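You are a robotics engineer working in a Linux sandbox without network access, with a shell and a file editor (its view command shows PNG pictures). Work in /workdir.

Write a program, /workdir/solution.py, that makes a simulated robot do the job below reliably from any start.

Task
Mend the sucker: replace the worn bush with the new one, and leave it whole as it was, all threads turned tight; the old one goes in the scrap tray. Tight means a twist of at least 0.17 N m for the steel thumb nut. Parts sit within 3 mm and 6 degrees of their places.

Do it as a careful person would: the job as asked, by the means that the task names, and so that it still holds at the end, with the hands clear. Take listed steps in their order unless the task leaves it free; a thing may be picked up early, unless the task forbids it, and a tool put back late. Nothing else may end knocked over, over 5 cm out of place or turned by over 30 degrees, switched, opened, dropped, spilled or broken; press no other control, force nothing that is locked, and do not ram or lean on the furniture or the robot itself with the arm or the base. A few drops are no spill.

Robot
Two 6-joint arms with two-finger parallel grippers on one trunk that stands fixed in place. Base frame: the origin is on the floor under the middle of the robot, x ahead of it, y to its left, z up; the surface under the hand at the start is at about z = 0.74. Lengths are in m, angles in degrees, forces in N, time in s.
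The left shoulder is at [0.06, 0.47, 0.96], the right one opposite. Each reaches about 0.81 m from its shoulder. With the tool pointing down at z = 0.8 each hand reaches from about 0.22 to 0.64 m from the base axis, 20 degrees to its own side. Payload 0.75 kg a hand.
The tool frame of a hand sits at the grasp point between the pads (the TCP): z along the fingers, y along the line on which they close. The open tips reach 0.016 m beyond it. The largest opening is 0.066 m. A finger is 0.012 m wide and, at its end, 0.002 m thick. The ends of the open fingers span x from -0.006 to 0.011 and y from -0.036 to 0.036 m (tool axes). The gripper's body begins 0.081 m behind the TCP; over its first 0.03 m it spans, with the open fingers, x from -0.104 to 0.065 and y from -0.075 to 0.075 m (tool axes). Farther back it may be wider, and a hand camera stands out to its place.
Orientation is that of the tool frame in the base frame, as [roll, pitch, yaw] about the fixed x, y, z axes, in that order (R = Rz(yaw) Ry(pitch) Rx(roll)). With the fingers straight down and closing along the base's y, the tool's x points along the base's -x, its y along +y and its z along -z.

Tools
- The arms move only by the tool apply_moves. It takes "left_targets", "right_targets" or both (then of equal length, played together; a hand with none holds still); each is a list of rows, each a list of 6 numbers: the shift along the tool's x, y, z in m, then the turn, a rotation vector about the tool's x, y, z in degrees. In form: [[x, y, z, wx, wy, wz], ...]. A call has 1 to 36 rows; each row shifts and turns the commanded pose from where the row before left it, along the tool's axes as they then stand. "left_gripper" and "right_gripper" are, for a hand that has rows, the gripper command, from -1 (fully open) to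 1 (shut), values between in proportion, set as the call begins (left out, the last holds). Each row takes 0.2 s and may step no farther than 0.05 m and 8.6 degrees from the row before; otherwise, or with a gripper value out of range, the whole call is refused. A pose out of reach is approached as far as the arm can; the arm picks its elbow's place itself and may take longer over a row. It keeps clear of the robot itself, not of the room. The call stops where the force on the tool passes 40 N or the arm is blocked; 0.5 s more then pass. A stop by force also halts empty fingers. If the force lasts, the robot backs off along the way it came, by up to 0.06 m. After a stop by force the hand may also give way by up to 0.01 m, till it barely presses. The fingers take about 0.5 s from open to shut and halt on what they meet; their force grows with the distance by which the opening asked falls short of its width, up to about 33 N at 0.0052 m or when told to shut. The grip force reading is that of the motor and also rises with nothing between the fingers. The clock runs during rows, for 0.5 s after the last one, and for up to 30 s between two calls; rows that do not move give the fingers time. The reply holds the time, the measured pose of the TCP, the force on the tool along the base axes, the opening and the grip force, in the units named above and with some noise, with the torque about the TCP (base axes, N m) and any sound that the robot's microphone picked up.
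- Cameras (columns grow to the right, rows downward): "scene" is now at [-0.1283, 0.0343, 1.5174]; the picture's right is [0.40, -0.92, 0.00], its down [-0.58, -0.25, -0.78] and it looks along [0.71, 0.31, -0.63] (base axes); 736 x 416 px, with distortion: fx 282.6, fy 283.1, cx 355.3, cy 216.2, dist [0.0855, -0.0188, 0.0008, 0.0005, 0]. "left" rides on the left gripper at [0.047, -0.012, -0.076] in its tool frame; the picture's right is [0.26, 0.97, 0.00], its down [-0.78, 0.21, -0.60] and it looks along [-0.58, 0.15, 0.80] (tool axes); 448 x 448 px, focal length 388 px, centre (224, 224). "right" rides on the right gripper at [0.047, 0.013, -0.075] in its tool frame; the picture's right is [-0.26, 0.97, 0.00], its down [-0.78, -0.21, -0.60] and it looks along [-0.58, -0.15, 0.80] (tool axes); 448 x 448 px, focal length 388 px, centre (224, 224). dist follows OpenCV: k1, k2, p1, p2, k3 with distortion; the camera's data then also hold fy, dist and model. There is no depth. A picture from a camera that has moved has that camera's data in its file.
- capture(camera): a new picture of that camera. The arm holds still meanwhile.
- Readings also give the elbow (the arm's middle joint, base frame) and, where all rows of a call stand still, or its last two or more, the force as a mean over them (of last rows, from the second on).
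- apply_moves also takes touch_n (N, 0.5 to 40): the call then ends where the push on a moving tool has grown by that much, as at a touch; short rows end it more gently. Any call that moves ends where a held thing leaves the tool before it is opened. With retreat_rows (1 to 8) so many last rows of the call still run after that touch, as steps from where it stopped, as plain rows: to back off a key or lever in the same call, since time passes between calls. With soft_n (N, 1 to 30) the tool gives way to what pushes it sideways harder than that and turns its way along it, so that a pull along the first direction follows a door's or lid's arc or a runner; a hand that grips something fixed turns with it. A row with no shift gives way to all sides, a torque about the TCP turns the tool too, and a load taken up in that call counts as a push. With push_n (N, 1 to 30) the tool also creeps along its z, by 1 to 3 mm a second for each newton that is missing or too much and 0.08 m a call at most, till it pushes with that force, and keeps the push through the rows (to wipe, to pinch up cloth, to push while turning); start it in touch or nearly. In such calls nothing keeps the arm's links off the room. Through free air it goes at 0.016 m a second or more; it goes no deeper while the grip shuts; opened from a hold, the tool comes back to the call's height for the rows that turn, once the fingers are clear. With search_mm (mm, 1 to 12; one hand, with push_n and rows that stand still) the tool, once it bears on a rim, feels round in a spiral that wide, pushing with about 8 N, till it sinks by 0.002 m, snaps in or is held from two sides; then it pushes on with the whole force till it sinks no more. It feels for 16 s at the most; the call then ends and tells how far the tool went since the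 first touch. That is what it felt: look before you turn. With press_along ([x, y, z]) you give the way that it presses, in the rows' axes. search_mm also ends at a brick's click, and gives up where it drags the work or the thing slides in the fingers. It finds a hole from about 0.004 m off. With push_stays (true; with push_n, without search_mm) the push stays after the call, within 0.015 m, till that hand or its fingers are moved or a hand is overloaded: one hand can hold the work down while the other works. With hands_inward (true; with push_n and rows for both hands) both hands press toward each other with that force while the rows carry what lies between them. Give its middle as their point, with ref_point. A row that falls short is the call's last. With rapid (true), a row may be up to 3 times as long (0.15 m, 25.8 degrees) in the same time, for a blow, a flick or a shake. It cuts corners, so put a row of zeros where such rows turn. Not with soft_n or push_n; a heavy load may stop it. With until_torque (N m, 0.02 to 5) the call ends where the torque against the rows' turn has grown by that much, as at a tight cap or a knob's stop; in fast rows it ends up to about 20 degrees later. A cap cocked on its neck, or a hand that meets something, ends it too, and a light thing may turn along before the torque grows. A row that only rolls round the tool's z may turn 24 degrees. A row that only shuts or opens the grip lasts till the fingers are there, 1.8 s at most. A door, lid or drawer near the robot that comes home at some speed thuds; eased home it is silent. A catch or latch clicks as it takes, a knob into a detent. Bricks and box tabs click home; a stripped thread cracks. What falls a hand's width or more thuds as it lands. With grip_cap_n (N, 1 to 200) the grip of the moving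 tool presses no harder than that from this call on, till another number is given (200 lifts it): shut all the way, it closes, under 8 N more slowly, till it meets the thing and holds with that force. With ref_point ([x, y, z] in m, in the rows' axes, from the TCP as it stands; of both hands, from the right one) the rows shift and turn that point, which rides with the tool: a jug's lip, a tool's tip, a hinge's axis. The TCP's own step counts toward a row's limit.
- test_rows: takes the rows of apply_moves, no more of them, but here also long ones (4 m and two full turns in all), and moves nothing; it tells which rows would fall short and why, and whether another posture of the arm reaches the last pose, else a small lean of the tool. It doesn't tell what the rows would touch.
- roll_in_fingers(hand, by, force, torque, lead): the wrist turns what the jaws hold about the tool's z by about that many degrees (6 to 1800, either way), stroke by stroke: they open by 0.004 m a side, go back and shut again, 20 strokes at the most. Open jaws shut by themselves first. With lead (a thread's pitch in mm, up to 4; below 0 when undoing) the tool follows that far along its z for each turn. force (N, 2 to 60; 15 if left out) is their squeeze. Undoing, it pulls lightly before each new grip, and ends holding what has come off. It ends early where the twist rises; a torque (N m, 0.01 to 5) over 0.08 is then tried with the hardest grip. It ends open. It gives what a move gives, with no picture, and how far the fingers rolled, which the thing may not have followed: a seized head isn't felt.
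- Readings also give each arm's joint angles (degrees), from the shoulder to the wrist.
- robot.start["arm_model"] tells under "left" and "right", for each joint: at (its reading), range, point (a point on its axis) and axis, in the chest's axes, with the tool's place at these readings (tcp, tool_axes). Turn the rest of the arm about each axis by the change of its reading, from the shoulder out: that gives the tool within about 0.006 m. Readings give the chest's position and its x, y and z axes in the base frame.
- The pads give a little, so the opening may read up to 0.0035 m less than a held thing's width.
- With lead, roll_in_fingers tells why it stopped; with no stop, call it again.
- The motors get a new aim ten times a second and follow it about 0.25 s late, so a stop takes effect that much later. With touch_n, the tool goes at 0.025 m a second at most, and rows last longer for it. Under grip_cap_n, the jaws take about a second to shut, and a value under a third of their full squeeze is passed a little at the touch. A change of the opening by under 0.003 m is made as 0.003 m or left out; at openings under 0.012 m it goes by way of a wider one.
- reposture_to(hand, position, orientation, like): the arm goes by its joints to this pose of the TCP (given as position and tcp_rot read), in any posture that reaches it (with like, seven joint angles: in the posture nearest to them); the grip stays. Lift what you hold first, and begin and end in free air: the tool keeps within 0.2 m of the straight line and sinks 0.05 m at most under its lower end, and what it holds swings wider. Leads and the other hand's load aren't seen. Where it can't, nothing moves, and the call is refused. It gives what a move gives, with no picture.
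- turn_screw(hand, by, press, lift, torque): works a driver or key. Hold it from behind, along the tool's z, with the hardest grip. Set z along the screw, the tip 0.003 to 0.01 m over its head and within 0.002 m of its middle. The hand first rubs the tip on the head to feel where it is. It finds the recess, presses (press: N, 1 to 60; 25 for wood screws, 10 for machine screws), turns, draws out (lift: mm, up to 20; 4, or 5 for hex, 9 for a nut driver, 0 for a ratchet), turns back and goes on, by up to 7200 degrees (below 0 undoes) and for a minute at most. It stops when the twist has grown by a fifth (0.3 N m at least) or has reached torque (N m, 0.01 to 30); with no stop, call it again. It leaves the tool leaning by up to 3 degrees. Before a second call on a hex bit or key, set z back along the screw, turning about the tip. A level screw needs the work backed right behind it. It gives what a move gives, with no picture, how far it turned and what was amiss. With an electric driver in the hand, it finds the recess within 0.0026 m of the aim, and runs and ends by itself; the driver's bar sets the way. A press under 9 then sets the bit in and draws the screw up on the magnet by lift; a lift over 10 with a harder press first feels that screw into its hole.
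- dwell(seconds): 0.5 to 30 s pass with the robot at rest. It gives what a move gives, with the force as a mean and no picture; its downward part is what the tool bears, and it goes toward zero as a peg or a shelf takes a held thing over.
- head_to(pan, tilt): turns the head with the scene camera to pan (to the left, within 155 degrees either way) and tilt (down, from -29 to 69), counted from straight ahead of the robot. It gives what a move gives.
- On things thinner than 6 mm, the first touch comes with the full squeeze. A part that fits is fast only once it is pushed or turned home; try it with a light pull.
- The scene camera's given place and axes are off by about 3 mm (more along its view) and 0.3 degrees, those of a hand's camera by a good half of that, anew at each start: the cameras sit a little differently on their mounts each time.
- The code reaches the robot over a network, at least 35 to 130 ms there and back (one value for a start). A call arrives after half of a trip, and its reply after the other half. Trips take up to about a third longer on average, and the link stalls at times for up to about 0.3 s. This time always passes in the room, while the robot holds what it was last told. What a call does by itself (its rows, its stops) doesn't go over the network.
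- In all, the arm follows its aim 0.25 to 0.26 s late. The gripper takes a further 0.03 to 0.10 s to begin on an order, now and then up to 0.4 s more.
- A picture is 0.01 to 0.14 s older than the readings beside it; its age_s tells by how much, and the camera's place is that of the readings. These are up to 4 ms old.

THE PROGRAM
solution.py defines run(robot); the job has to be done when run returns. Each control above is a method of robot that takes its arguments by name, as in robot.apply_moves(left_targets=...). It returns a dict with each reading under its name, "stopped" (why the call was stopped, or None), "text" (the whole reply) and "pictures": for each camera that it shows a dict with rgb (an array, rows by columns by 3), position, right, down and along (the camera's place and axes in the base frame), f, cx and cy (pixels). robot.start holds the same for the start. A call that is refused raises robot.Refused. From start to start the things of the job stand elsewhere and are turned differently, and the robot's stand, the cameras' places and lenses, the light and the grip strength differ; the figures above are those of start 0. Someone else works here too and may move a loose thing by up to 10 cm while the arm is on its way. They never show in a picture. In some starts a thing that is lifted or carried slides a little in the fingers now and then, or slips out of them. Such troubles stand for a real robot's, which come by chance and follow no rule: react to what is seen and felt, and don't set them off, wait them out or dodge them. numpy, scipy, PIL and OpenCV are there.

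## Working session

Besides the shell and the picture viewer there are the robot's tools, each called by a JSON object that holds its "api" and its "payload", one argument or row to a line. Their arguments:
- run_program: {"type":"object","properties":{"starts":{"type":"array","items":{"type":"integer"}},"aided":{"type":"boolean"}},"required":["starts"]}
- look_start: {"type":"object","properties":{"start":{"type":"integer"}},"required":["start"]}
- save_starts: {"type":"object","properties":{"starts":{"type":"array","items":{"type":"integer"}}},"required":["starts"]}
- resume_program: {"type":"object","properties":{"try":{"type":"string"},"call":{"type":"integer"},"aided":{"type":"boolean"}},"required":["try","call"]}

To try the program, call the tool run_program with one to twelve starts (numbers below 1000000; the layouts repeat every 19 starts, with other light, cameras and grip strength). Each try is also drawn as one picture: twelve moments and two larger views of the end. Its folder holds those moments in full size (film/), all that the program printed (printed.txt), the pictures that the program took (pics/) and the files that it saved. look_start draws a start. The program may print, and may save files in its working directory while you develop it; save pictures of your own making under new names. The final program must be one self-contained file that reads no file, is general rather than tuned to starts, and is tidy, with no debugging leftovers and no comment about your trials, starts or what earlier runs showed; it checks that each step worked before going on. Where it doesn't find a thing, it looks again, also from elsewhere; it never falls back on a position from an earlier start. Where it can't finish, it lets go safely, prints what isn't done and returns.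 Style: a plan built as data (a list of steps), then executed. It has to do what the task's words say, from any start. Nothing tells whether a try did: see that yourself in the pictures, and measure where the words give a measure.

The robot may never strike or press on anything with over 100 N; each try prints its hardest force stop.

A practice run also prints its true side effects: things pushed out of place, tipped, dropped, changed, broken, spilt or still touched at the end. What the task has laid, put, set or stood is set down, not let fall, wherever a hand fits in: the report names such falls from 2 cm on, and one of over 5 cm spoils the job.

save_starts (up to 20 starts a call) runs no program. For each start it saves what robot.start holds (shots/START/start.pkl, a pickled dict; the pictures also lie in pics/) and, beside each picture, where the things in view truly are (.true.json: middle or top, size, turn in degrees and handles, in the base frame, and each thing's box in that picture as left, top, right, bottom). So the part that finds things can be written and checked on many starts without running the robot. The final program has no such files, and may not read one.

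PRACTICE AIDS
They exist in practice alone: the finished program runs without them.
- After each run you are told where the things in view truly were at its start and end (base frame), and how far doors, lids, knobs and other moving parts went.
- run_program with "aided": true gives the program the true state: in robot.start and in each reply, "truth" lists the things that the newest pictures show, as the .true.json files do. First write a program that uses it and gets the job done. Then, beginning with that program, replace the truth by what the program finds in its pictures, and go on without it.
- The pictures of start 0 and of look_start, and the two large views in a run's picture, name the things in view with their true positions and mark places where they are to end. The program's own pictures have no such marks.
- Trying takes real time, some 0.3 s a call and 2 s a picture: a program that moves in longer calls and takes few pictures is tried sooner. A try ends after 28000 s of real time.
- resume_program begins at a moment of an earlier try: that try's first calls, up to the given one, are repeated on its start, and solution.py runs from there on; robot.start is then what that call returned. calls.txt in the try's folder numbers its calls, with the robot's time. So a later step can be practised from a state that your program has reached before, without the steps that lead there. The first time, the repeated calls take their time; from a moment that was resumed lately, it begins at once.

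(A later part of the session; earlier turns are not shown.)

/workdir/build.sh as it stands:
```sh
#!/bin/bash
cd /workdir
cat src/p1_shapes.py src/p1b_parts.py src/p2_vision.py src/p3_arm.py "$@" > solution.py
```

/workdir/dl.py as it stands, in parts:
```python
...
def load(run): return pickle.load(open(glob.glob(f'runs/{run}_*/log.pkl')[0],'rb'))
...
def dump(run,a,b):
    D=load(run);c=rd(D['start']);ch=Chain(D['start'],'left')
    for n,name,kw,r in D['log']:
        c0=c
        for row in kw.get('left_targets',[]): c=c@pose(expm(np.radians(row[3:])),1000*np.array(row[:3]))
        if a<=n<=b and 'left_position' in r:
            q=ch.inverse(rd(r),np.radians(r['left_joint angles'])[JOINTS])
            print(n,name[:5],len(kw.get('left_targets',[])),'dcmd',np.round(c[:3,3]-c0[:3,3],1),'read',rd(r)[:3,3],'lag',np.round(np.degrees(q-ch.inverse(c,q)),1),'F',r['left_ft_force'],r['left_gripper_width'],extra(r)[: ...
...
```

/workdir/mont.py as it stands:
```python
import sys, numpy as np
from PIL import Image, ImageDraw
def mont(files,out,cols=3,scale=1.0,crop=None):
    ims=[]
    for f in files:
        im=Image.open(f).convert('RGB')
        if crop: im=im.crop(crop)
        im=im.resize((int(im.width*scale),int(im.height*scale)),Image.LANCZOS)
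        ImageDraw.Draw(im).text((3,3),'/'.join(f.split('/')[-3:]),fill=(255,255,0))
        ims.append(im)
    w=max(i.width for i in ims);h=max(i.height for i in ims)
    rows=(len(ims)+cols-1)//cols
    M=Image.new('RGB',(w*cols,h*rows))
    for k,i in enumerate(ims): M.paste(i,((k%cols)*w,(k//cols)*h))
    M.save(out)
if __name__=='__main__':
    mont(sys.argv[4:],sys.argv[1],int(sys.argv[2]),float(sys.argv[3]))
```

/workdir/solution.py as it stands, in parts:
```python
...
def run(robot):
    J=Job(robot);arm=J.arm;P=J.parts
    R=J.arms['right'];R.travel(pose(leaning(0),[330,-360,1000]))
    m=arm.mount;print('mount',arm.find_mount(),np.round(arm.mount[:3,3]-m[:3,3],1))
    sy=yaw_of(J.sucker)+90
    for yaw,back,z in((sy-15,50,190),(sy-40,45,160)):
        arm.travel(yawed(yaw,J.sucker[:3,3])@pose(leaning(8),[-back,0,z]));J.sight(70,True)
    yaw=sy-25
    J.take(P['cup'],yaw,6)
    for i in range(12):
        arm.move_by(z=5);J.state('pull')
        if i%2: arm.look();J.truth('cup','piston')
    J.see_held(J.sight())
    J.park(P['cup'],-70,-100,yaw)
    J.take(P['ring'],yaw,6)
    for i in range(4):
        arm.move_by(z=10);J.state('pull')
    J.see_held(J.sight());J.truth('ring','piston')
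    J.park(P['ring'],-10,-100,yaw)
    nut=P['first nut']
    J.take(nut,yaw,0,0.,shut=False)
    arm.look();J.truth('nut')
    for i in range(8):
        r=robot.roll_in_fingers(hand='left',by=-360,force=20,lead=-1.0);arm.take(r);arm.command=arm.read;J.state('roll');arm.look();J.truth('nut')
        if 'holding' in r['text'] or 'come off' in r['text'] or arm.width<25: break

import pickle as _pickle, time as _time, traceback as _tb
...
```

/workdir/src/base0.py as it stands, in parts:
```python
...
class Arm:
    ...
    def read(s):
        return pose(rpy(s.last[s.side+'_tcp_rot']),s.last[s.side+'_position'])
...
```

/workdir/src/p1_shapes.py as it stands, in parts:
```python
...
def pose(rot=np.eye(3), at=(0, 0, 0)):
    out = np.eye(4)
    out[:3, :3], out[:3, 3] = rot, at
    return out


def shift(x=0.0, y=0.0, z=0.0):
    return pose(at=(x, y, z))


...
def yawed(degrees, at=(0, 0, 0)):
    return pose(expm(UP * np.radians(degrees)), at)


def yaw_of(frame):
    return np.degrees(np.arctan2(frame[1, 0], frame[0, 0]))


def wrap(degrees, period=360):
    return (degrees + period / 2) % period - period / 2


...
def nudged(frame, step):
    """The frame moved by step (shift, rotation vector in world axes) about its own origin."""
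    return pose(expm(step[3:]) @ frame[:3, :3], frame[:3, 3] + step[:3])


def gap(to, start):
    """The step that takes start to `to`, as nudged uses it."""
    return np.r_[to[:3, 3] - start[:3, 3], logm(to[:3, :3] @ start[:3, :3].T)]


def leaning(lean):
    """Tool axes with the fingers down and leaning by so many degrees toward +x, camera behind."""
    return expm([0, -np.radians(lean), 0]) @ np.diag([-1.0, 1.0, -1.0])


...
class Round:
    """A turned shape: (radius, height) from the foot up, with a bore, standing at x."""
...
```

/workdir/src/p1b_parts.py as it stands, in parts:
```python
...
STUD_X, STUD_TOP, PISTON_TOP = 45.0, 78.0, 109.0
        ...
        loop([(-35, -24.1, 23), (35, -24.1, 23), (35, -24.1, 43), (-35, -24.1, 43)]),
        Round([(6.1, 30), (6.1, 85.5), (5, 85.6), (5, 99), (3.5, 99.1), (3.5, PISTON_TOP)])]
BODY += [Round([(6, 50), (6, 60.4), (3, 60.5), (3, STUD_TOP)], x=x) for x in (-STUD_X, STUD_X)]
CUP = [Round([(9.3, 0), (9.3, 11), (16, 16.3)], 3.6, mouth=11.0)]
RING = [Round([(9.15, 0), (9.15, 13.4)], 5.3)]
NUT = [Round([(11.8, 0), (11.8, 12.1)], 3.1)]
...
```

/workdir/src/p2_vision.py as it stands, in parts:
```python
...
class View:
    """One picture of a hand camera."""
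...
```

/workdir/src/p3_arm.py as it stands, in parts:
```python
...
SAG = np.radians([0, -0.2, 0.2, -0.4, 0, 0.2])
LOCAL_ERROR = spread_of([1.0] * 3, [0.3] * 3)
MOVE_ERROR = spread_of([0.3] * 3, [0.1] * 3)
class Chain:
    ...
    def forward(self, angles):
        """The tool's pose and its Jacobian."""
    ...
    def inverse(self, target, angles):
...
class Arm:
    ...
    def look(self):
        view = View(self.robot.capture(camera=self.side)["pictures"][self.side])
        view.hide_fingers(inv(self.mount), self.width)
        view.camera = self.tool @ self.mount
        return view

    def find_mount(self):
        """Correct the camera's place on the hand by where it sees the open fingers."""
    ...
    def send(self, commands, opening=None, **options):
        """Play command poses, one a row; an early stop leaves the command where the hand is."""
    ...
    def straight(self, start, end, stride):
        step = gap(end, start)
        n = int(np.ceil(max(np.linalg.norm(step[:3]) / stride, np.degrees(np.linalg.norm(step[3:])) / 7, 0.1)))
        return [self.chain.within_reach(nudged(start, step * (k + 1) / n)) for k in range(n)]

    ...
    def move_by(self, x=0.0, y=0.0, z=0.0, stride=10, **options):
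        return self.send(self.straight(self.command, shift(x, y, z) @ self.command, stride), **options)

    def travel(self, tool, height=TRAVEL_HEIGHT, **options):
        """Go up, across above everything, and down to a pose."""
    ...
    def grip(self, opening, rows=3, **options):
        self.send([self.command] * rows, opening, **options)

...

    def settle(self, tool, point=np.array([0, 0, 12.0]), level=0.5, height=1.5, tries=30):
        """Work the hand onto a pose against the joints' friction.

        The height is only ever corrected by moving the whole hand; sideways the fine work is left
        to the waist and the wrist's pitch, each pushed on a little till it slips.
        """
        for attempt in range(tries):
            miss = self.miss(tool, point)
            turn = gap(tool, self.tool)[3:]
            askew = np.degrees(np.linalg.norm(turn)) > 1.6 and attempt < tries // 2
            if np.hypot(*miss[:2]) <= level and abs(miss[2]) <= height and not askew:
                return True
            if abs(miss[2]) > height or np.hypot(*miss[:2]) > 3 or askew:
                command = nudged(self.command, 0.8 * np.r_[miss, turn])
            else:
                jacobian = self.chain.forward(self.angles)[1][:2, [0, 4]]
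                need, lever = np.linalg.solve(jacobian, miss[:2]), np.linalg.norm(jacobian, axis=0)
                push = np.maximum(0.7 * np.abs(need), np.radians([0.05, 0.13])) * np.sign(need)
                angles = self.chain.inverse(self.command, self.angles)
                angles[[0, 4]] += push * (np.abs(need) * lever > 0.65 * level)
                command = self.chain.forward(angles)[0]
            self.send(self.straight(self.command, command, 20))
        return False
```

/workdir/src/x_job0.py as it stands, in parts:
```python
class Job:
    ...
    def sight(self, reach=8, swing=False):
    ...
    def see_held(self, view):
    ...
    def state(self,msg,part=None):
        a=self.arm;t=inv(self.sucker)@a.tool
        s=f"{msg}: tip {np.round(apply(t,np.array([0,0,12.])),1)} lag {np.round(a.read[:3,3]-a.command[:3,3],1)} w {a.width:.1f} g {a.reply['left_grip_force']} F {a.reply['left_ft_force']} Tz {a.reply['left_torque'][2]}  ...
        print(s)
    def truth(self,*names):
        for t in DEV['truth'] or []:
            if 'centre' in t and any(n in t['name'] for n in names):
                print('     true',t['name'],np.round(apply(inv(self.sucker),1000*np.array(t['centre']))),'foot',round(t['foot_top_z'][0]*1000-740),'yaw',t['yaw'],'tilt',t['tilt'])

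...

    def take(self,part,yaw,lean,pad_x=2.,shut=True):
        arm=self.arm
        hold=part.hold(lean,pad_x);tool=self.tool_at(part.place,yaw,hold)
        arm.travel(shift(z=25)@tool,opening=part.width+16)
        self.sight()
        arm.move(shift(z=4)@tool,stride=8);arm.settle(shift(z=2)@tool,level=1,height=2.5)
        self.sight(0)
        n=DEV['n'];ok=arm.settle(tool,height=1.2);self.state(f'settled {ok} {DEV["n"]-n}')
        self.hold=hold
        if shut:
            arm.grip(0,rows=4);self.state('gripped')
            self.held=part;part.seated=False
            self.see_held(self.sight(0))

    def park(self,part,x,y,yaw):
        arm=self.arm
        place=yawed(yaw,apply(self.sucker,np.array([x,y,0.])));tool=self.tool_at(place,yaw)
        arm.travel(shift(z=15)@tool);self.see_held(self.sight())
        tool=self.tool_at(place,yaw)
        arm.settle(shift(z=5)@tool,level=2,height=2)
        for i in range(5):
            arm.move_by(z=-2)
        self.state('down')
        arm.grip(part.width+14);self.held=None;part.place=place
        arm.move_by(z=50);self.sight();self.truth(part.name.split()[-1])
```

View /workdir/v/a.png

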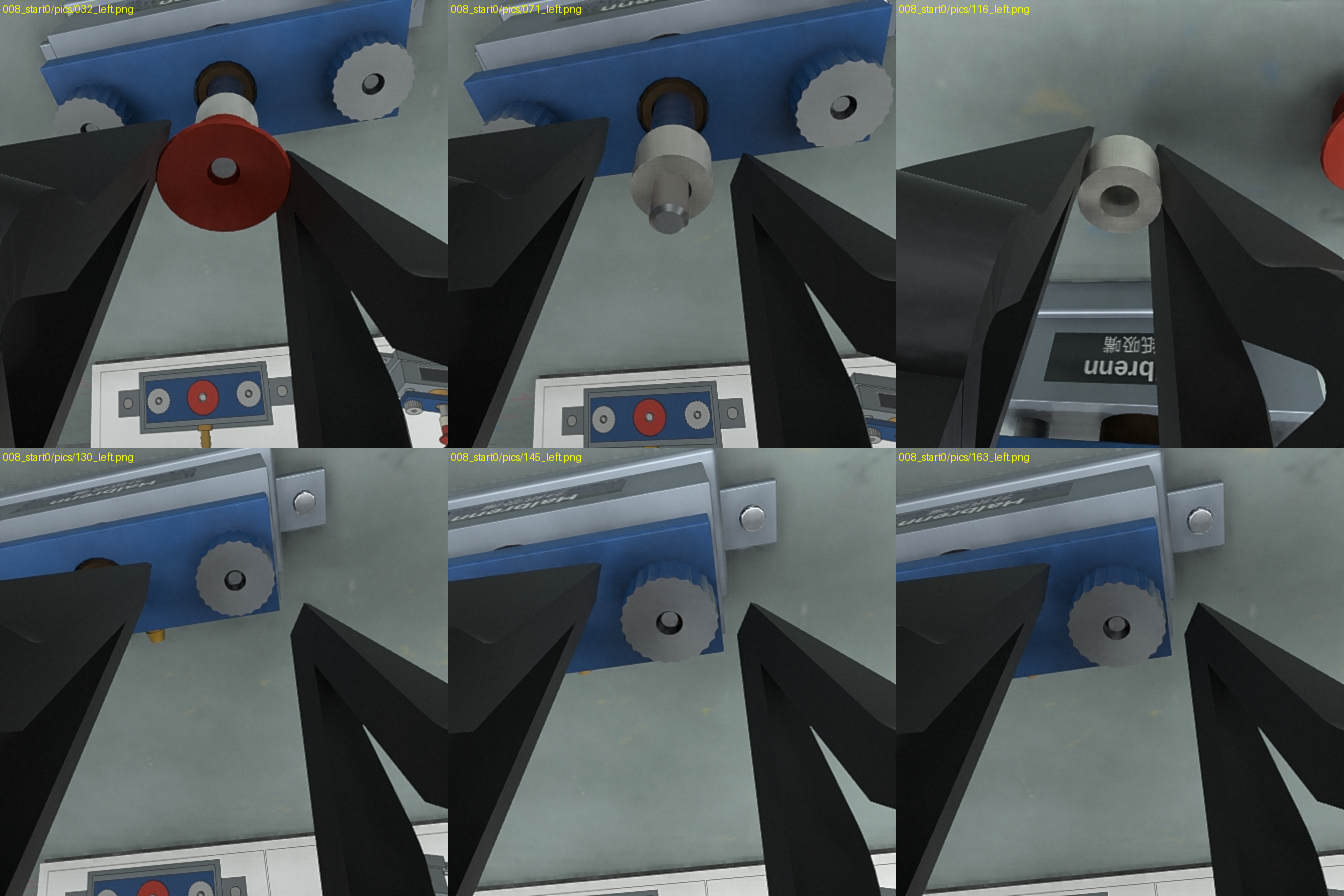

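```bash
cd /workdir && cat > src/dev.py <<'EOF'

import pickle as _pickle, time as _time, copy as _copy, glob as _glob
np.set_printoptions(suppress=True, linewidth=200, precision=2)
DEV = dict(n=0, truth=None, log=[], fits=[], pics=[], marks={}, base=None)
def extra(reply):
    return ' | '.join(l for l in reply['text'].split('\n') if not l.startswith(('left_','right_','chest','head','clock','left joints','right joints')))
class _Robot:
    def __init__(s, r, start): s._r = r; s.start = start; s.Refused = r.Refused
    def __getattr__(s, name):
        f = getattr(s._r, name)
        def call(**kw):
            DEV['n'] += 1
            r = f(**kw)
            if r.get('truth') and r.get('pictures'): DEV['truth'] = r['truth']
            DEV['log'].append((DEV['n'], name, kw, {k: v for k, v in r.items() if k != 'pictures'}))
            for cam, p in r.get('pictures', {}).items():
                DEV['pics'].append((DEV['n'], cam, {**p, 'rgb': cv2.imencode('.png', p['rgb'])[1]}))
            return r
        return call
_fit = View.fit
def _name(s):
    for k, v in globals().items():
        if v is s: return k
    return '?'
def _logged_fit(self, group, prior, spread, about, others=(), reach=0, swing=False):
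    found = _fit(self, group, prior, spread, about, others, reach, swing)
    DEV['fits'].append(dict(n=DEV['pics'][-1][0] if DEV['pics'] else 0, group=[(_name(s), p) for s, p in group], others=[(_name(s), p) for s, p in others],
        prior=prior, spread=spread, about=about, reach=reach, swing=swing, frame=found.frame, score=found.score, count=found.count, hidden=np.packbits(self.hidden), camera=self.camera))
    return found
View.fit = _logged_fit
def _plain(v):
    if isinstance(v, Part): return ('#part', v.name)
    if isinstance(v, Arm): return ('#arm', v.side)
    return _copy.deepcopy(v)
def mark(job, name):
    DEV['marks'][name] = dict(n=DEV['n'],
        job={k: _plain(v) for k, v in vars(job).items() if k not in ('robot', 'arms', 'parts')},
        arms={s: {k: _plain(v) for k, v in vars(a).items() if k not in ('robot', 'chain')} for s, a in job.arms.items()},
        parts={n: {k: _plain(v) for k, v in vars(p).items() if k in ('place', 'seated', 'grasp', 'turns', 'lift')} for n, p in job.parts.items()})
    print(f'== {name} @call {DEV["n"]}')
def restore(job):
    m = DEV['base']
    def live(v):
        if isinstance(v, tuple) and len(v) == 2 and isinstance(v[0], str):
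            if v[0] == '#part': return job.parts[v[1]]
            if v[0] == '#arm': return job.arms[v[1]]
        return v
    for k, v in m['job'].items(): setattr(job, k, live(v))
    for s, d in m['arms'].items():
        for k, v in d.items(): setattr(job.arms[s], k, live(v))
    for n, d in m['parts'].items():
        for k, v in d.items(): setattr(job.parts[n], k, live(v))
_run = run
def run(robot):
    t = _time.time()
    start = robot.start
    if 'arm_model' not in start or start.get('clock', 0) > 0.5:
        old = _pickle.load(open(_glob.glob(f'/workdir/runs/{RESUME[0]}_*/log.pkl')[0], 'rb'))
        start = old['start']; DEV['base'] = old['marks'][RESUME[1]]; DEV['n'] = DEV['base']['n']; DEV['from'] = RESUME[1]
    try: _run(_Robot(robot, start))
    finally:
        print('calls', DEV['n'], 'pictures', len(DEV['pics']), 'real', round(_time.time() - t))
        DEV['start'] = start
        _pickle.dump(DEV, open('log.pkl', 'wb'))
EOF
python - <<'EOF'
import re
s=open('/workdir/src/p3_arm.py').read()
old=s[s.index("    def settle("):]
new='''    def lag(self):
        """By how many degrees each joint stands off its command, beyond its usual sag."""
        return np.degrees(self.angles - self.chain.inverse(self.command, self.angles) - SAG)

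    def settle(self, tool, point=PADS, level=0.8, height=1.5, tries=16):
        """Work the hand onto a pose against the joints' friction, but not against an obstacle.

        The height is only ever corrected by moving the whole hand; sideways the fine work is left
        to the waist and the wrist's pitch, each pushed on a little till it slips.
        """
        for attempt in range(tries):
            miss = self.miss(tool, point)
            turn = gap(tool, self.tool)[3:]
            askew = np.degrees(np.linalg.norm(turn)) > 1.6 and attempt < tries // 2
            if np.hypot(*miss[:2]) <= level and abs(miss[2]) <= height and not askew:
                return True
            if (np.abs(self.lag()) > FREE_LAG).any():
                break
            if abs(miss[2]) > height or np.hypot(*miss[:2]) > 3 or askew:
                command = nudged(self.command, 0.8 * np.r_[miss, turn])
            else:
                jacobian = self.chain.forward(self.angles)[1][:2, [0, 4]]
                need, lever = np.linalg.solve(jacobian, miss[:2]), np.linalg.norm(jacobian, axis=0)
                push = np.maximum(0.7 * np.abs(need), np.radians([0.05, 0.13])) * np.sign(need)
                angles = self.chain.inverse(self.command, self.angles)
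                angles[[0, 4]] += push * (np.abs(need) * lever > 0.65 * level)
                command = self.chain.forward(angles)[0]
            self.send(self.straight(self.command, command, 20))
        return False
'''
s=s.replace(old,new).replace("LOCAL_ERROR =","FREE_LAG = np.array([0.6, 2.2, 1.6, 1.4, 1.4, 2.0])\nPADS = np.array([0, 0, 12.0])\nLOCAL_ERROR =",1)
open('/workdir/src/p3_arm.py','w').write(s)
s=open('/workdir/src/p1b_parts.py').read()
s=s.replace("Round([(6.1, 30), (6.1, 85.5), (5, 85.6), (5, 99), (3.5, 99.1), (3.5, PISTON_TOP)])","Round([(6.1, 30), (6.1, 85.5), (4, 85.6), (4, PISTON_TOP - 1.5), (2.7, PISTON_TOP)])").replace("(9.15, 13.4)], 5.3)","(9.15, 13.4)], 4.4)")
open('/workdir/src/p1b_parts.py','w').write(s)
s=open('/workdir/src/x_job0.py').read()
s=s.replace("""lag {np.round(a.read[:3,3]-a.command[:3,3],1)} w""","""yaw {wrap(yaw_of(t)+180):.0f} lag {np.round(a.read[:3,3]-a.command[:3,3],1)} {np.round(a.lag(),1)} w""")
s=s.replace("def take(self,part,yaw,lean,pad_x=2.,shut=True):","def take(self,part,yaw,lean,pad_x=2.,shut=True,gape=16):").replace("opening=part.width+16","opening=part.width+gape")
s=s.replace("""        for i in range(5):
            arm.move_by(z=-2)
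""","""        for i in range(8):
            z=arm.tool[2,3];arm.move_by(z=-1.5);self.state('   lower')
            if z-arm.tool[2,3]<0.5 and arm.tool[2,3]<tool[2,3]+2.5: break
""")
open('/workdir/src/x_job0.py','w').write(s)
EOF
cat > src/x1.py <<'EOF'

RESUME=None
def run(robot):
    J=Job(robot);arm=J.arm;P=J.parts
    R=J.arms['right'];R.travel(pose(leaning(0),[330,-360,1000]))
    m=arm.mount;print('mount',arm.find_mount(),np.round(arm.mount[:3,3]-m[:3,3],1))
    sy=yaw_of(J.sucker)+90
    for yaw,back,z in((sy-15,50,190),(sy-40,45,160)):
        arm.travel(yawed(yaw,J.sucker[:3,3])@pose(leaning(8),[-back,0,z]));J.sight(70,True)
    yaw=sy-25
    J.take(P['cup'],yaw,6)
    arm.move_by(z=50,stride=5);J.state('pulled')
    J.see_held(J.sight())
    J.park(P['cup'],-70,-100,yaw)
    mark(J,'piston')
    tool=yawed(yaw,J.sucker[:3,3])@shift(z=109)@pose(leaning(0))@shift(-2.5,0,-16)
    arm.travel(shift(z=30)@tool,opening=0);J.sight();arm.settle(shift(z=14)@tool);J.state('over');J.truth('piston')
    for i in range(12):
        z=arm.tool[2,3];arm.move_by(z=-2);J.state('push')
        if z-arm.tool[2,3]<0.6 and arm.tool[2,3]<tool[2,3]+2.5: break
    arm.move_by(z=40);J.sight();J.truth('piston')
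    mark(J,'ring')
    J.take(P['ring'],yaw,6)
    arm.move_by(z=50,stride=5);J.state('pulled')
    J.see_held(J.sight());J.truth('ring','piston')
    J.park(P['ring'],-10,-100,yaw)
    mark(J,'nut')
    nut=P['first nut']
    J.take(nut,sy-90,0,0.,shut=False,gape=10)
    arm.look();J.truth('nut')
    mark(J,'at nut')
    for by in (-60,-120,-360):
        r=robot.roll_in_fingers(hand='left',by=by,force=20,lead=-1.0);arm.take(r);arm.command=arm.read;J.state('roll');arm.look();J.truth('nut')
EOF
./build.sh src/x_job0.py src/x1.py src/dev.py && python -c "import solution"
```

```text
(no output)
```

{"api": "run_program", "payload": {
  "starts": [0],
  "aided": true
}}

```text
start 0: the program ran to its end; ended at 148 s after 97 calls; force stops 0; side effects: none; picture: runs/009_start0/film.png
truly, at the start (base frame, m): sucker piston middle [0.509, 0.255, 0.802], turned -45.0 degrees; new bush middle [0.333, 0.271, 0.755], turned 20.0 degrees; blue cover plate middle [0.509, 0.255, 0.804], turned -45.0 degrees; white spacer ring middle [0.509, 0.255, 0.832], turned -45.0 degrees; steel thumb nut middle [0.477, 0.286, 0.814], turned -45.0 degrees; steel thumb nut middle [0.541, 0.223, 0.814], turned -45.0 degrees; red sucker cup middle [0.509, 0.255, 0.847], turned -45.0 degrees; worn bush middle [0.509, 0.255, 0.793], turned -45.0 degrees; scrap tray top [0.516, -0.134, 0.744], turned -56.0 degrees; scrap tray middle [0.516, -0.134, 0.752], turned -56.0 degrees
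truly, at the end (base frame, m): sucker piston middle [0.51, 0.254, 0.811], turned -45.0 degrees; new bush middle [0.333, 0.271, 0.755], turned 20.0 degrees; blue cover plate middle [0.509, 0.255, 0.804], turned -45.0 degrees; white spacer ring middle [0.434, 0.195, 0.746], turned -45.0 degrees; steel thumb nut middle [0.477, 0.286, 0.814], turned -13.0 degrees; steel thumb nut middle [0.541, 0.223, 0.814], turned -45.0 degrees; red sucker cup middle [0.388, 0.234, 0.748], turned -45.0 degrees; worn bush middle [0.509, 0.254, 0.793], turned -45.0 degrees; scrap tray top [0.516, -0.134, 0.744], turned -56.0 degrees; leaflet middle [0.749, 0.534, 0.873], turned -44.0 degrees; scrap tray middle [0.516, -0.134, 0.752], turned -56.0 degrees
.1, 4.5] Tz 0.11  
   lower: tip [ -9.6 -96.1   8.9] yaw 65 lag [5.1 0.1 3.9] [-0.4  0.  -0.8  0.3  0.2 -0.4] w 16.2 g 32.8 F [2.2, -1.4, 4.0] Tz 0.12  
   lower: tip [-10.1 -96.1   7.2] yaw 65 lag [4.7 0.5 3.7] [-0.4  0.  -0.8  0.4  0.3 -0.5] w 16.2 g 32.5 F [-0.4, 0.8, 4.9] Tz 0.06  
   lower: tip [ -9.6 -96.1   5.9] yaw 65 lag [5.  0.1 3.9] [-0.4  0.1 -0.9  0.4  0.4 -0.5] w 16.2 g 32.9 F [-0.7, 0.2, 4.2] Tz 0.08  
   lower: tip [ -9.7 -96.    5.4] yaw 65 lag [5.  0.2 4.9] [-0.4 -0.1 -0.9  0.4  0.5 -0.5] w 16.2 g 33.2 F [-0.1, 0.6, 7.3] Tz 0.1  
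down: tip [ -9.7 -96.    5.4] yaw 65 lag [5.  0.2 4.9] [-0.4 -0.1 -0.9  0.4  0.5 -0.5] w 16.2 g 33.2 F [-0.1, 0.6, 7.3] Tz 0.1  
  sight 0.7 473 corr [0.2 0.1 0.2] [-0.1  0.1 -0. ]
     true white spacer ring [-11. -95.   6.] foot 0 yaw -45.0 tilt 0
== nut @call 83
  sight 0.52 809 corr [-0.1  0.6 -0.1] [-0.4  0.1  0.1]
  sight 0.47 734 corr [-0.   0.3 -0.2] [-0.1 -0.1 -0.1]
settled True 1: tip [-44.9   0.7  76.1] yaw 0 lag [4.5 0.1 3.5] [-0.3  0.1 -0.8  0.6  0.1 -0.1] w 32.1 g 0.0 F [4.1, -1.9, 3.9] Tz 0.06  
     true steel thumb nut [-45.  -1.  74.] foot 68 yaw -45.0 tilt 0
     true steel thumb nut [45.  0. 74.] foot 68 yaw -45.0 tilt 0
== at nut @call 91
roll: tip [-41.5 -20.   93.9] yaw 118 lag [0. 0. 0.] [ 0.   0.2 -0.2  0.4  0.  -0.2] w 65.3 g 0.0 F [-4.2, 2.2, 0.1] Tz -0.08 the force on the tool changed by as much as was asked; the commanded pose is now the measured one stopped: the force on the tool changed by as much as was asked; the commanded pose is now the measured one | fingers rolled: -50.0 | strokes: 2
     true steel thumb nut [-45.  -1.  74.] foot 68 yaw -13.0 tilt 0
     true steel thumb nut [45.  0. 74.] foot 68 yaw -45.0 tilt 0
roll: tip [-41.5 -19.8  93.9] yaw 119 lag [0. 0. 0.] [ 0.   0.2 -0.2  0.4  0.  -0.2] w 0.0 g 10.9 F [0.4, 0.0, 0.7] Tz 0.07 the jaws are shut, and hold nothing fingers rolled: 0.0 | strokes: 0 | stopped: the jaws are shut, and hold nothing
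     true steel thumb nut [-45.  -1.  74.] foot 68 yaw -13.0 tilt 0
     true steel thumb nut [45.  0. 74.] foot 68 yaw -45.0 tilt 0
roll: tip [-41.5 -19.8  93.9] yaw 119 lag [0. 0. 0.] [ 0.   0.2 -0.2  0.4  0.  -0.2] w 0.0 g 10.8 F [1.1, 0.7, -0.6] Tz 0.04 the jaws are shut, and hold nothing fingers rolled: 0.0 | strokes: 0 | stopped: the jaws are shut, and hold nothing
     true steel thumb nut [-45.  -1.  74.] foot 68 yaw -13.0 tilt 0
     true steel thumb nut [45.  0. 74.] foot 68 yaw -45.0 tilt 0
calls 97 pictures 23 real 148
```

```bash
cd /workdir && head -62 runs/009*/printed.txt | cut -c1-220; python -c "
from dl import *
D=load('009')
for n,name,kw,r in D['log'][-8:]: print(n,name,r.get('clock'),r.get('left_joint angles'))
"; ls runs/009*/pics | grep png | tr '\n' ' '
```

```text
mount True [-0.   0.8  0.7]
  sight 0.66 1089 corr [-3.3  1.6 -0.1] [-2.5  2.1  2. ]
  sight 0.66 1150 corr [ 0.4  0.8 -0.6] [-0.2  0.   0. ]
  sight 0.57 651 corr [0.1 0.4 0.4] [-0.   0.2 -0. ]
  sight 0.55 664 corr [0.1 0.2 0. ] [-0.1 -0.   0. ]
settled True 8: tip [  1.5   2.  109.8] yaw 65 lag [-1.   0.8 -5.1] [ 0.   0.8 -0.3  0.3  0.2 -0.2] w 48.1 g 0.1 F [2.6, -1.5, -1.8] Tz 0.01  
gripped: tip [  1.6   1.7 109.8] yaw 65 lag [-1.1  0.6 -5.2] [-0.   0.9 -0.3  0.4  0.2 -0.2] w 29.7 g 33.0 F [3.8, -2.8, -0.5] Tz -0.03  
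  sight 0.53 564 corr [-0.  -0.1 -0.2] [ 0.1 -0.  -0. ]
  held 0.64 79 moved [-0.4  0.2  1.3] [ 0.1 -0.3 -0. ]
pulled: tip [  0.3   0.6 150.8] yaw 65 lag [ -2.3   1.4 -13.9] [-0.   1.6  0.2  0.4 -0.1  0.1] w 29.7 g 32.9 F [1.2, -0.5, -8.0] Tz -0.06  heard: pop
  sight 0.49 655 corr [-0.1 -0.3 -0. ] [0.1 0.  0. ]
  held 0.58 80 moved [ 0.2 -0.2  0.2] [1.2 1.8 0. ]
  sight 0.58 347 corr [ 0.8 -0.1 -0.6] [-0.1 -0.  -0.1]
  held 0.55 79 moved [-0.1  0.   0.1] [-0.1  0.2 -0. ]
   lower: tip [-70.  -98.1  12.9] yaw 65 lag [ 3.1 -1.7  3.9] [-0.  -0.1 -0.6  0.3  0.3 -0.1] w 29.7 g 33.1 F [2.2, -2.7, 4.2] Tz 0.05  
   lower: tip [-70.2 -98.1  11. ] yaw 65 lag [ 2.9 -1.6  3.5] [-0.  -0.  -0.8  0.3  0.5 -0.2] w 29.7 g 33.4 F [0.1, 0.4, 3.8] Tz 0.09  
   lower: tip [-69.8 -98.1  10.1] yaw 65 lag [ 3.1 -1.9  4.1] [-0.  -0.2 -0.7  0.3  0.3 -0.1] w 29.7 g 32.7 F [1.8, -1.2, 4.5] Tz 0.15  
   lower: tip [-69.8 -98.1  10. ] yaw 65 lag [ 3.2 -1.9  5.5] [-0.  -0.4 -0.7  0.4  0.5 -0.2] w 29.7 g 32.8 F [-0.6, 1.0, 9.5] Tz 0.13  
down: tip [-69.8 -98.1  10. ] yaw 65 lag [ 3.2 -1.9  5.5] [-0.  -0.4 -0.7  0.4  0.5 -0.2] w 29.7 g 32.8 F [-0.6, 1.0, 9.5] Tz 0.13  
  sight 0.62 657 corr [0.  0.2 0.2] [-0.1  0.2  0.1]
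     true red sucker cup [ -71. -100.    8.] foot 0 yaw -45.0 tilt 0
== piston @call 35
  sight 0.53 780 corr [ 0.1 -0.   0.2] [0.1 0.1 0.1]
over: tip [  0.8   2.  125.7] yaw 65 lag [-0.3  3.1 -4.9] [-0.3  0.9 -0.4  0.5  0.5 -0.3] w 0.0 g 26.1 F [-6.2, 3.8, -2.1] Tz -0.05  
     true sucker piston [ 0. -1. 72.] foot 26 yaw -45.0 tilt 1
push: tip [  1.    2.  125.7] yaw 65 lag [-0.2  3.  -2.9] [-0.4  0.7 -0.5  0.6  0.7 -0.4] w 0.0 g 25.6 F [-4.0, 2.4, 0.6] Tz -0.05  
push: tip [  1.9   2.4 125.9] yaw 65 lag [ 0.7  2.7 -0.7] [-0.4  0.6 -0.7  0.6  0.7 -0.4] w 0.0 g 26.0 F [-2.1, 1.4, 0.7] Tz 0.03  
push: tip [  3.2   2.5 125.8] yaw 65 lag [1.6 1.8 1.2] [-0.3  0.4 -0.8  0.5  0.7 -0.4] w 0.0 g 25.9 F [0.2, 0.0, 3.0] Tz -0.06  
push: tip [  4.7   3.  125.7] yaw 65 lag [2.9 1.1 3.1] [-0.3  0.3 -1.1  0.6  0.6 -0.4] w 0.0 g 25.5 F [3.4, -1.6, 4.1] Tz -0.01  
push: tip [  5.2   2.6 125.5] yaw 65 lag [3.  0.4 4.9] [-0.3  0.2 -1.2  0.6  0.7 -0.4] w 0.0 g 26.0 F [4.7, -1.5, 4.6] Tz 0.0  
push: tip [  5.1   2.7 123.3] yaw 65 lag [3.  0.5 4.7] [-0.2  0.2 -1.2  0.5  0.8 -0.3] w 0.0 g 26.0 F [0.8, 0.1, 5.2] Tz 0.01  
push: tip [  5.5   2.8 123.3] yaw 65 lag [3.3 0.3 6.7] [-0.3  0.1 -1.4  0.6  1.  -0.4] w 0.0 g 26.1 F [-1.0, 0.7, 7.0] Tz -0.01  
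push: tip [  6.6   3.  123.2] yaw 65 lag [ 4.2 -0.3  8.6] [-0.3 -0.  -1.6  0.6  1.  -0.4] w 0.0 g 25.9 F [-0.4, 0.5, 7.1] Tz -0.04  
push: tip [  7.4   3.3 123. ] yaw 65 lag [ 4.9 -0.7 10.4] [-0.3 -0.2 -1.6  0.6  1.  -0.4] w 0.0 g 25.4 F [3.2, -0.9, 11.2] Tz 0.05  
push: tip [  7.7   3.5 122.9] yaw 65 lag [ 5.2 -0.7 12.3] [-0.3 -0.3 -1.9  0.6  1.3 -0.4] w 0.0 g 26.1 F [-0.4, 1.3, 13.1] Tz 0.01  
push: tip [  8.    4.  122.3] yaw 65 lag [ 5.7 -0.6 13.8] [-0.3 -0.5 -1.8  0.6  1.1 -0.5] w 0.0 g 25.7 F [5.6, -1.7, 16.3] Tz 0.06  
push: tip [  8.1   4.1 122.1] yaw 65 lag [ 5.9 -0.6 15.6] [-0.3 -0.6 -1.9  0.6  1.4 -0.5] w 0.0 g 26.1 F [1.7, 0.1, 18.2] Tz 0.03  
  sight 0.53 837 corr [-0.3  0.1  0.2] [-0.  0. -0.]
     true sucker piston [ 1. -1. 71.] foot 24 yaw -45.0 tilt 1
== ring @call 60
  sight 0.46 633 corr [ 0.  -0.1 -0.1] [0.1 0.  0. ]
  sight 0.45 676 corr [-0.1  0.1 -0.1] [ 0.1 -0.   0. ]
settled True 2: tip [ 0.8  1.2 92.4] yaw 65 lag [ 3.2 -0.6  3.6] [-0.2  0.3 -1.1  0.6  0.6 -0.4] w 34.0 g 0.1 F [5.4, -1.6, 2.6] Tz 0.07  
gripped: tip [ 0.8  1.1 92.4] yaw 65 lag [ 3.1 -0.7  3.6] [-0.1  0.3 -1.1  0.6  0.6 -0.4] w 16.5 g 33.1 F [1.0, -1.2, 2.0] Tz 0.01  
  sight 0.46 592 corr [ 0.  -0.  -0.1] [-0. -0. -0.]
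  held 0.23 50 moved [-1.7 -0.4 -1.1] [-0.3  0.3 -0. ]
pulled: tip [ -5.1  -1.3 125.2] yaw 65 lag [ -2.    2.3 -13.4] [-0.1  1.8 -0.2  0.4  0.2 -0. ] w 16.2 g 32.6 F [1.6, 0.2, -7.4] Tz -0.05  
  sight 0.54 666 corr [ 0.  -0.  -0.1] [-0.1  0.  -0. ]
  held 0.23 63 moved [-1.2 -0.2 -0.5] [ 1.  -2.7  0. ]
     true sucker piston [-1. -1. 71.] foot 24 yaw -44.0 tilt 2
     true white spacer ring [ -6.  -3. 134.] foot 127 yaw -47.0 tilt 2
  sight 0.73 171 corr [-0.2  0.  -0.3] [-0.1 -0.   0. ]
  held 0.22 60 moved [-1.1 -0.4  0.6] [ 0.7 -6.5 -0. ]
   lower: tip [-10.5 -96.4   9.8] yaw 65 lag [4.3 0.5 3.3] [-0.4  0.1 -0.8  0.3  0.4 -0.4] w 16.2 g 33.4 F [-0.4, 1.1, 4.5] Tz 0.11  
   lower: tip [ -9.6 -96.1   8.9] yaw 65 lag [5.1 0.1 3.9] [-0.4  0.  -0.8  0.3  0.2 -0.4] w 16.2 g 32.8 F [2.2, -1.4, 4.0] Tz 0.12  
   lower: tip [-10.1 -96.1   7.2] yaw 65 lag [4.7 0.5 3.7] [-0.4  0.  -0.8  0.4  0.3 -0.5] w 16.2 g 32.5 F [-0.4, 0.8, 4.9] Tz 0.06  
   lower: tip [ -9.6 -96.1   5.9] yaw 65 lag [5.  0.1 3.9] [-0.4  0.1 -0.9  0.4  0.4 -0.5] w 16.2 g 32.9 F [-0.7, 0.2, 4.2] Tz 0.08  
   lower: tip [ -9.7 -96.    5.4] yaw 65 lag [5.  0.2 4.9] [-0.4 -0.1 -0.9  0.4  0.5 -0.5] w 16.2 g 33.2 F [-0.1, 0.6, 7.3] Tz 0.1  
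down: tip [ -9.7 -96.    5.4] yaw 65 lag [5.  0.2 4.9] [-0.4 -0.1 -0.9  0.4  0.5 -0.5] w 16.2 g 33.2 F [-0.1, 0.6, 7.3] Tz 0.1  
  sight 0.7 473 corr [0.2 0.1 0.2] [-0.1  0.1 -0. ]
     true white spacer ring [-11. -95.   6.] foot 0 yaw -45.0 tilt 0
== nut @call 83
90 apply_moves 97.0 [25.4, 30.4, 0.0, 92.1, -4.1, 56.9, -20.2]
91 capture None None
92 roll_in_fingers 142.0 [27.3, 29.4, 0.0, 90.0, -2.6, 62.3, 99.2]
93 capture None None
94 roll_in_fingers 146.2 [27.3, 29.4, 0.0, 90.0, -2.6, 62.3, 99.5]
95 capture None None
96 roll_in_fingers 148.3 [27.3, 29.4, 0.0, 90.0, -2.6, 62.3, 99.5]
97 capture None None
000_left.png 000_right.png 000_scene.png 002_left.png 005_left.png 007_left.png 010_left.png 014_left.png 026_left.png 028_left.png 031_left.png 041_left.png 044_left.png 070_left.png 072_left.png 076_left.png 080_left.png 083_left.png 085_left.png 097_left.png 100_left.png 104_left.png 106_left.png 109_left.png 111_left.png 113_left.png 
```

View /workdir/runs/009_start0/film.png

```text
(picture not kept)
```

```bash
cd /workdir && grep -E "pull|piston" runs/008*/printed.txt | cut -c1-150 | head -24; cat > src/x1.py <<'EOF'

RESUME=('009','at nut')
def run(robot):
    J=Job(robot);restore(J);arm=J.arm;P=J.parts
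    def roll(deg,**kw):
        n=int(np.ceil(abs(deg)/20))
        return arm.send([arm.command@yawed(-deg*(k+1)/n) for k in range(n)],**kw)
    roll(-45);J.state('back')
    for i in range(16):
        arm.grip(0,rows=1);J.state('grip')
        roll(90);J.state('turn')
        arm.look();J.truth('nut')
        mark(J,f's{i}')
        arm.grip(33,rows=1)
        roll(-90);J.state('back')
EOF
./build.sh src/x_job0.py src/x1.py src/dev.py && python -c "import solution"; sed -n 85,115p runs/009*/calls.txt | cut -c1-150
```

```text
pull: tip [  0.9   0.8 111.7] lag [-0.7 -0.  -8.7] w 29.7 g 32.8 F [-2.8, 2.1, -2.8] Tz -0.04  
pull: tip [  0.7   0.8 113.1] lag [ -0.8   0.2 -12.3] w 29.7 g 33.3 F [2.7, 0.4, -9.1] Tz -0.06  
     true sucker piston [ 1. -1. 67.] foot 21 yaw -45.0 tilt 0
pull: tip [  0.8   0.3 116. ] lag [ -1.   -0.2 -14.4] w 29.7 g 33.3 F [4.4, -3.1, -10.4] Tz -0.07  
pull: tip [  0.5   0.2 118.3] lag [ -1.2  -0.  -17. ] w 29.7 g 33.3 F [5.2, -2.3, -14.3] Tz -0.1  
     true sucker piston [ 0. -1. 72.] foot 26 yaw -45.0 tilt 1
pull: tip [ -0.5  -0.4 125.9] lag [ -2.3   0.4 -14.4] w 29.7 g 33.3 F [2.9, -2.5, -8.5] Tz 0.04  heard: pop
pull: tip [ -1.7  -0.5 131.3] lag [ -3.2   1.2 -14. ] w 29.7 g 32.2 F [-1.0, -0.5, -7.1] Tz -0.09  
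     true sucker piston [-1. -1. 72.] foot 25 yaw -45.0 tilt 1
pull: tip [ -1.4  -0.8 136.4] lag [ -3.1   0.9 -13.9] w 29.7 g 33.1 F [0.2, 0.6, -8.4] Tz -0.07  
pull: tip [ -1.6  -0.6 140.4] lag [ -3.1   1.2 -14.9] w 29.7 g 33.0 F [-0.1, -0.2, -7.8] Tz -0.07  
     true sucker piston [-1. -1. 72.] foot 25 yaw -45.0 tilt 1
pull: tip [ -1.4  -0.7 146. ] lag [ -3.    1.  -14.3] w 29.7 g 33.1 F [-0.6, -0.5, -8.1] Tz -0.03  
pull: tip [ -1.3  -0.7 150.7] lag [ -2.9   1.  -14.6] w 29.7 g 33.3 F [0.2, -0.2, -8.9] Tz -0.09  
     true sucker piston [-1. -1. 72.] foot 25 yaw -45.0 tilt 1
pull: tip [ -1.1  -1.  155.3] lag [ -2.9   0.8 -15. ] w 29.7 g 33.0 F [1.1, -0.6, -7.5] Tz -0.09  
pull: tip [ -0.3  -0.7 160.6] lag [ -2.1   0.5 -14.7] w 29.7 g 32.6 F [0.2, -0.7, -6.7] Tz -0.07  
     true sucker piston [-1. -1. 72.] foot 25 yaw -45.0 tilt 1
pull: tip [ 0.3  1.6 93.7] lag [ -3.3  -1.2 -12.9] w 16.5 g 32.6 F [1.0, 0.4, -7.0] Tz -0.06  
pull: tip [  0.1   1.5 102.6] lag [ -3.4  -1.  -14. ] w 16.5 g 33.1 F [0.9, -0.8, -7.5] Tz -0.04  
pull: tip [ -0.1   1.7 111.5] lag [ -3.3  -0.6 -15.1] w 16.5 g 32.7 F [2.0, -1.8, -8.8] Tz -0.08  
pull: tip [ -1.4   1.1 122.1] lag [ -4.5   0.1 -14.4] w 16.5 g 32.4 F [0.6, -0.4, -7.9] Tz -0.07  
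     true sucker piston [-1. -1. 72.] foot 25 yaw -45.0 tilt 1
85 93.0 s capture
86 94.6 s apply_moves
87 95.3 s apply_moves
88 96.1 s apply_moves
89 96.1 s capture
90 97.0 s apply_moves
91 97.1 s capture
92 142.0 s roll_in_fingers
93 142.0 s capture
94 146.2 s roll_in_fingers
95 146.2 s capture
96 148.3 s roll_in_fingers
97 148.3 s capture
```

{"api": "resume_program", "payload": {
  "try": "009_start0",
  "call": 91,
  "aided": true
}}

```text
start 0: the program ran to its end; ended at 180 s after 81 calls; force stops 0; side effects: none; picture: runs/010_start0/film.png
truly, at the start (base frame, m): sucker piston middle [0.509, 0.255, 0.802], turned -45.0 degrees; new bush middle [0.333, 0.271, 0.755], turned 20.0 degrees; blue cover plate middle [0.509, 0.255, 0.804], turned -45.0 degrees; white spacer ring middle [0.509, 0.255, 0.832], turned -45.0 degrees; steel thumb nut middle [0.477, 0.286, 0.814], turned -45.0 degrees; steel thumb nut middle [0.541, 0.223, 0.814], turned -45.0 degrees; red sucker cup middle [0.509, 0.255, 0.847], turned -45.0 degrees; worn bush middle [0.509, 0.255, 0.793], turned -45.0 degrees; scrap tray top [0.516, -0.134, 0.744], turned -56.0 degrees; scrap tray middle [0.516, -0.134, 0.752], turned -56.0 degrees
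truly, at the end (base frame, m): sucker piston middle [0.508, 0.255, 0.811], turned -44.0 degrees; new bush middle [0.333, 0.271, 0.755], turned 20.0 degrees; blue cover plate middle [0.509, 0.255, 0.804], turned -45.0 degrees; white spacer ring middle [0.434, 0.195, 0.746], turned -45.0 degrees; steel thumb nut middle [0.477, 0.286, 0.818], turned -47.0 degrees; steel thumb nut middle [0.541, 0.223, 0.814], turned -45.0 degrees; red sucker cup middle [0.388, 0.234, 0.748], turned -45.0 degrees; scrap tray top [0.516, -0.134, 0.744], turned -56.0 degrees; leaflet middle [0.749, 0.534, 0.873], turned -44.0 degrees; scrap tray middle [0.516, -0.134, 0.752], turned -56.0 degrees

     true steel thumb nut [-45.  -1.  77.] foot 71 yaw -46.0 tilt 0
     true steel thumb nut [45.  0. 74.] foot 68 yaw -45.0 tilt 0
== s11 @call 150
back: tip [-45.3  -0.5  72.7] yaw -45 lag [ 3.4 -0.2 -0. ] [-0.2  0.6 -0.9  0.6  0.1 -0.3] w 33.2 g 0.1 F [0.5, -1.3, 1.3] Tz -0.06  
grip: tip [-45.3  -0.4  72.8] yaw -45 lag [ 3.5 -0.2  0.1] [-0.2  0.6 -1.   0.5  0.2 -0.3] w 22.1 g 32.8 F [2.6, -1.9, 1.9] Tz 0.04  
turn: tip [-45.    0.3  72.9] yaw 44 lag [4.2 0.2 0.2] [-0.4  0.6 -1.   0.7  0.1 -1.1] w 22.1 g 32.7 F [0.2, 0.7, 3.8] Tz 0.03  
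     true steel thumb nut [-45.  -1.  77.] foot 71 yaw 44.0 tilt 0
     true steel thumb nut [45.  0. 74.] foot 68 yaw -45.0 tilt 0
== s12 @call 155
back: tip [-45.6   0.5  72.9] yaw -45 lag [3.9 0.7 0.2] [-0.3  0.6 -1.   0.5  0.2 -0.1] w 33.2 g 0.1 F [-3.2, 2.3, 1.0] Tz 0.06  
grip: tip [-45.6   0.5  72.9] yaw -45 lag [3.9 0.7 0.2] [-0.3  0.6 -1.   0.5  0.2 -0.1] w 22.1 g 33.5 F [-0.8, 1.6, 0.9] Tz 0.15  
turn: tip [-45.6  -0.2  72.7] yaw 44 lag [ 3.5  0.2 -0. ] [-0.3  0.6 -1.   0.5  0.2 -1. ] w 22.1 g 32.8 F [1.3, -0.8, 5.7] Tz -0.04  
     true steel thumb nut [-45.  -1.  78.] foot 72 yaw 133.0 tilt 0
     true steel thumb nut [45.  0. 74.] foot 68 yaw -45.0 tilt 0
== s13 @call 160
back: tip [-45.4  -1.3  72.7] yaw -45 lag [ 2.8 -0.7 -0. ] [-0.1  0.6 -0.9  0.5  0.3  0.1] w 33.2 g 0.1 F [-2.1, 0.8, 1.0] Tz 0.02  
grip: tip [-44.9  -0.6  72.8] yaw -45 lag [ 3.6 -0.6  0.1] [-0.1  0.6 -1.   0.5  0.2 -0.2] w 22.4 g 32.5 F [-3.8, 1.8, -0.2] Tz 0.05  
turn: tip [-44.9   0.1  73. ] yaw 44 lag [ 4.1 -0.1  0.3] [-0.3  0.6 -1.   0.5  0.  -0.7] w 22.4 g 33.1 F [2.6, -0.4, 2.4] Tz 0.07  
     true steel thumb nut [-45.  -1.  78.] foot 72 yaw -137.0 tilt 0
     true steel thumb nut [45.  0. 74.] foot 68 yaw -45.0 tilt 0
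== s14 @call 165
back: tip [-45.8  -0.2  73. ] yaw -45 lag [3.3 0.3 0.3] [-0.3  0.6 -0.9  0.5  0.3 -0.3] w 33.2 g 0.1 F [-0.4, 1.1, 2.0] Tz 0.02  
grip: tip [-45.5   0.   73. ] yaw -45 lag [3.7 0.3 0.3] [-0.3  0.6 -1.   0.5  0.3 -0.4] w 22.1 g 33.4 F [-0.2, 0.4, 1.0] Tz 0.05  
turn: tip [-45.3  -0.2  73. ] yaw 44 lag [3.6 0.  0.3] [-0.2  0.6 -1.   0.5  0.2 -1.2] w 22.1 g 32.8 F [-0.7, 1.7, 3.2] Tz -0.07  
     true steel thumb nut [-45.  -1.  78.] foot 72 yaw -47.0 tilt 0
     true steel thumb nut [45.  0. 74.] foot 68 yaw -45.0 tilt 0
== s15 @call 170
back: tip [-45.6  -0.6  72.9] yaw -45 lag [ 3.2 -0.1  0.2] [-0.2  0.6 -1.   0.5  0.3  0. ] w 33.2 g 0.0 F [2.6, -2.0, 2.0] Tz -0.02  
calls 172 pictures 16 real 82
```

```bash
cd /workdir && grep -vE "\[45\.|==" runs/010*/printed.txt | head -14 | cut -c1-170; ls runs/010*/pics | grep png | tr '\n' ' '; f=(runs/010*/pics/*left.png); python mont.py v/a.png 3 1.0 ${f[1]} ${f[8]} ${f[-1]}
```

```text
back: tip [-46.1  -0.9  73.3] yaw -45 lag [2.6 0.1 0.6] [-0.2  0.4 -0.8  0.6  0.2 -0.1] w 32.1 g 0.2 F [-3.8, 1.6, 2.3] Tz -0.04  
grip: tip [-45.2   0.1  73.3] yaw -45 lag [3.9 0.1 0.6] [-0.3  0.6 -1.   0.6  0.2 -0.5] w 22.1 g 33.0 F [-2.8, 1.6, 0.1] Tz -0.01  
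turn: tip [-45.    0.2  73.4] yaw 45 lag [4.1 0.1 0.7] [-0.3  0.5 -1.   0.5  0.1 -0.7] w 22.1 g 33.0 F [1.3, 0.6, 6.0] Tz 0.0  
     true steel thumb nut [-45.  -1.  74.] foot 68 yaw 45.0 tilt 0
back: tip [-45.   -0.5  72.7] yaw -45 lag [ 3.6 -0.5 -0. ] [-0.2  0.6 -0.9  0.5 -0.  -0.3] w 33.2 g 0.1 F [4.0, -2.7, 2.3] Tz -0.02  
grip: tip [-44.8  -0.4  72.7] yaw -45 lag [ 3.8 -0.5 -0. ] [-0.2  0.6 -0.9  0.5  0.  -0.5] w 22.1 g 32.9 F [3.4, -1.4, 2.4] Tz 0.04  
turn: tip [-44.9   0.1  73.2] yaw 45 lag [ 4.1 -0.1  0.5] [-0.3  0.5 -0.9  0.6  0.  -0.7] w 22.1 g 32.8 F [4.5, -1.8, 2.9] Tz 0.07  
     true steel thumb nut [-45.  -1.  75.] foot 69 yaw 135.0 tilt 0
back: tip [-45.4   0.2  73.2] yaw -45 lag [3.8 0.3 0.5] [-0.2  0.5 -0.9  0.4  0.1  0. ] w 33.2 g 0.0 F [-3.5, 2.4, 1.1] Tz -0.02  
grip: tip [-45.4   0.2  73.2] yaw -45 lag [3.8 0.3 0.5] [-0.2  0.5 -0.9  0.4  0.1 -0.1] w 22.1 g 32.5 F [-0.4, 1.8, 1.4] Tz 0.09  
turn: tip [-45.4  -0.1  73.1] yaw 44 lag [3.6 0.1 0.4] [-0.3  0.5 -0.9  0.6  0.1 -0.9] w 22.1 g 33.4 F [5.1, -2.7, 4.6] Tz 0.02  
     true steel thumb nut [-45.  -1.  75.] foot 69 yaw -136.0 tilt 0
back: tip [-45.1  -0.3  73.1] yaw -45 lag [ 3.7 -0.2  0.4] [-0.3  0.6 -1.   0.7  0.1 -0.4] w 33.2 g 0.0 F [4.4, -1.8, 0.5] Tz -0.08  
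grip: tip [-45.   -0.1  73.1] yaw -45 lag [ 3.9 -0.1  0.4] [-0.3  0.5 -0.9  0.6 -0.  -0.5] w 22.1 g 33.0 F [2.0, -2.1, 1.1] Tz 0.05  
107_left.png 112_left.png 118_left.png 124_left.png 130_left.png 135_left.png 141_left.png 147_left.png 152_left.png 158_left.png 164_left.png 169_left.png 175_left.png 180_left.png 186_left.png 191_left.png 197_left.png 
```

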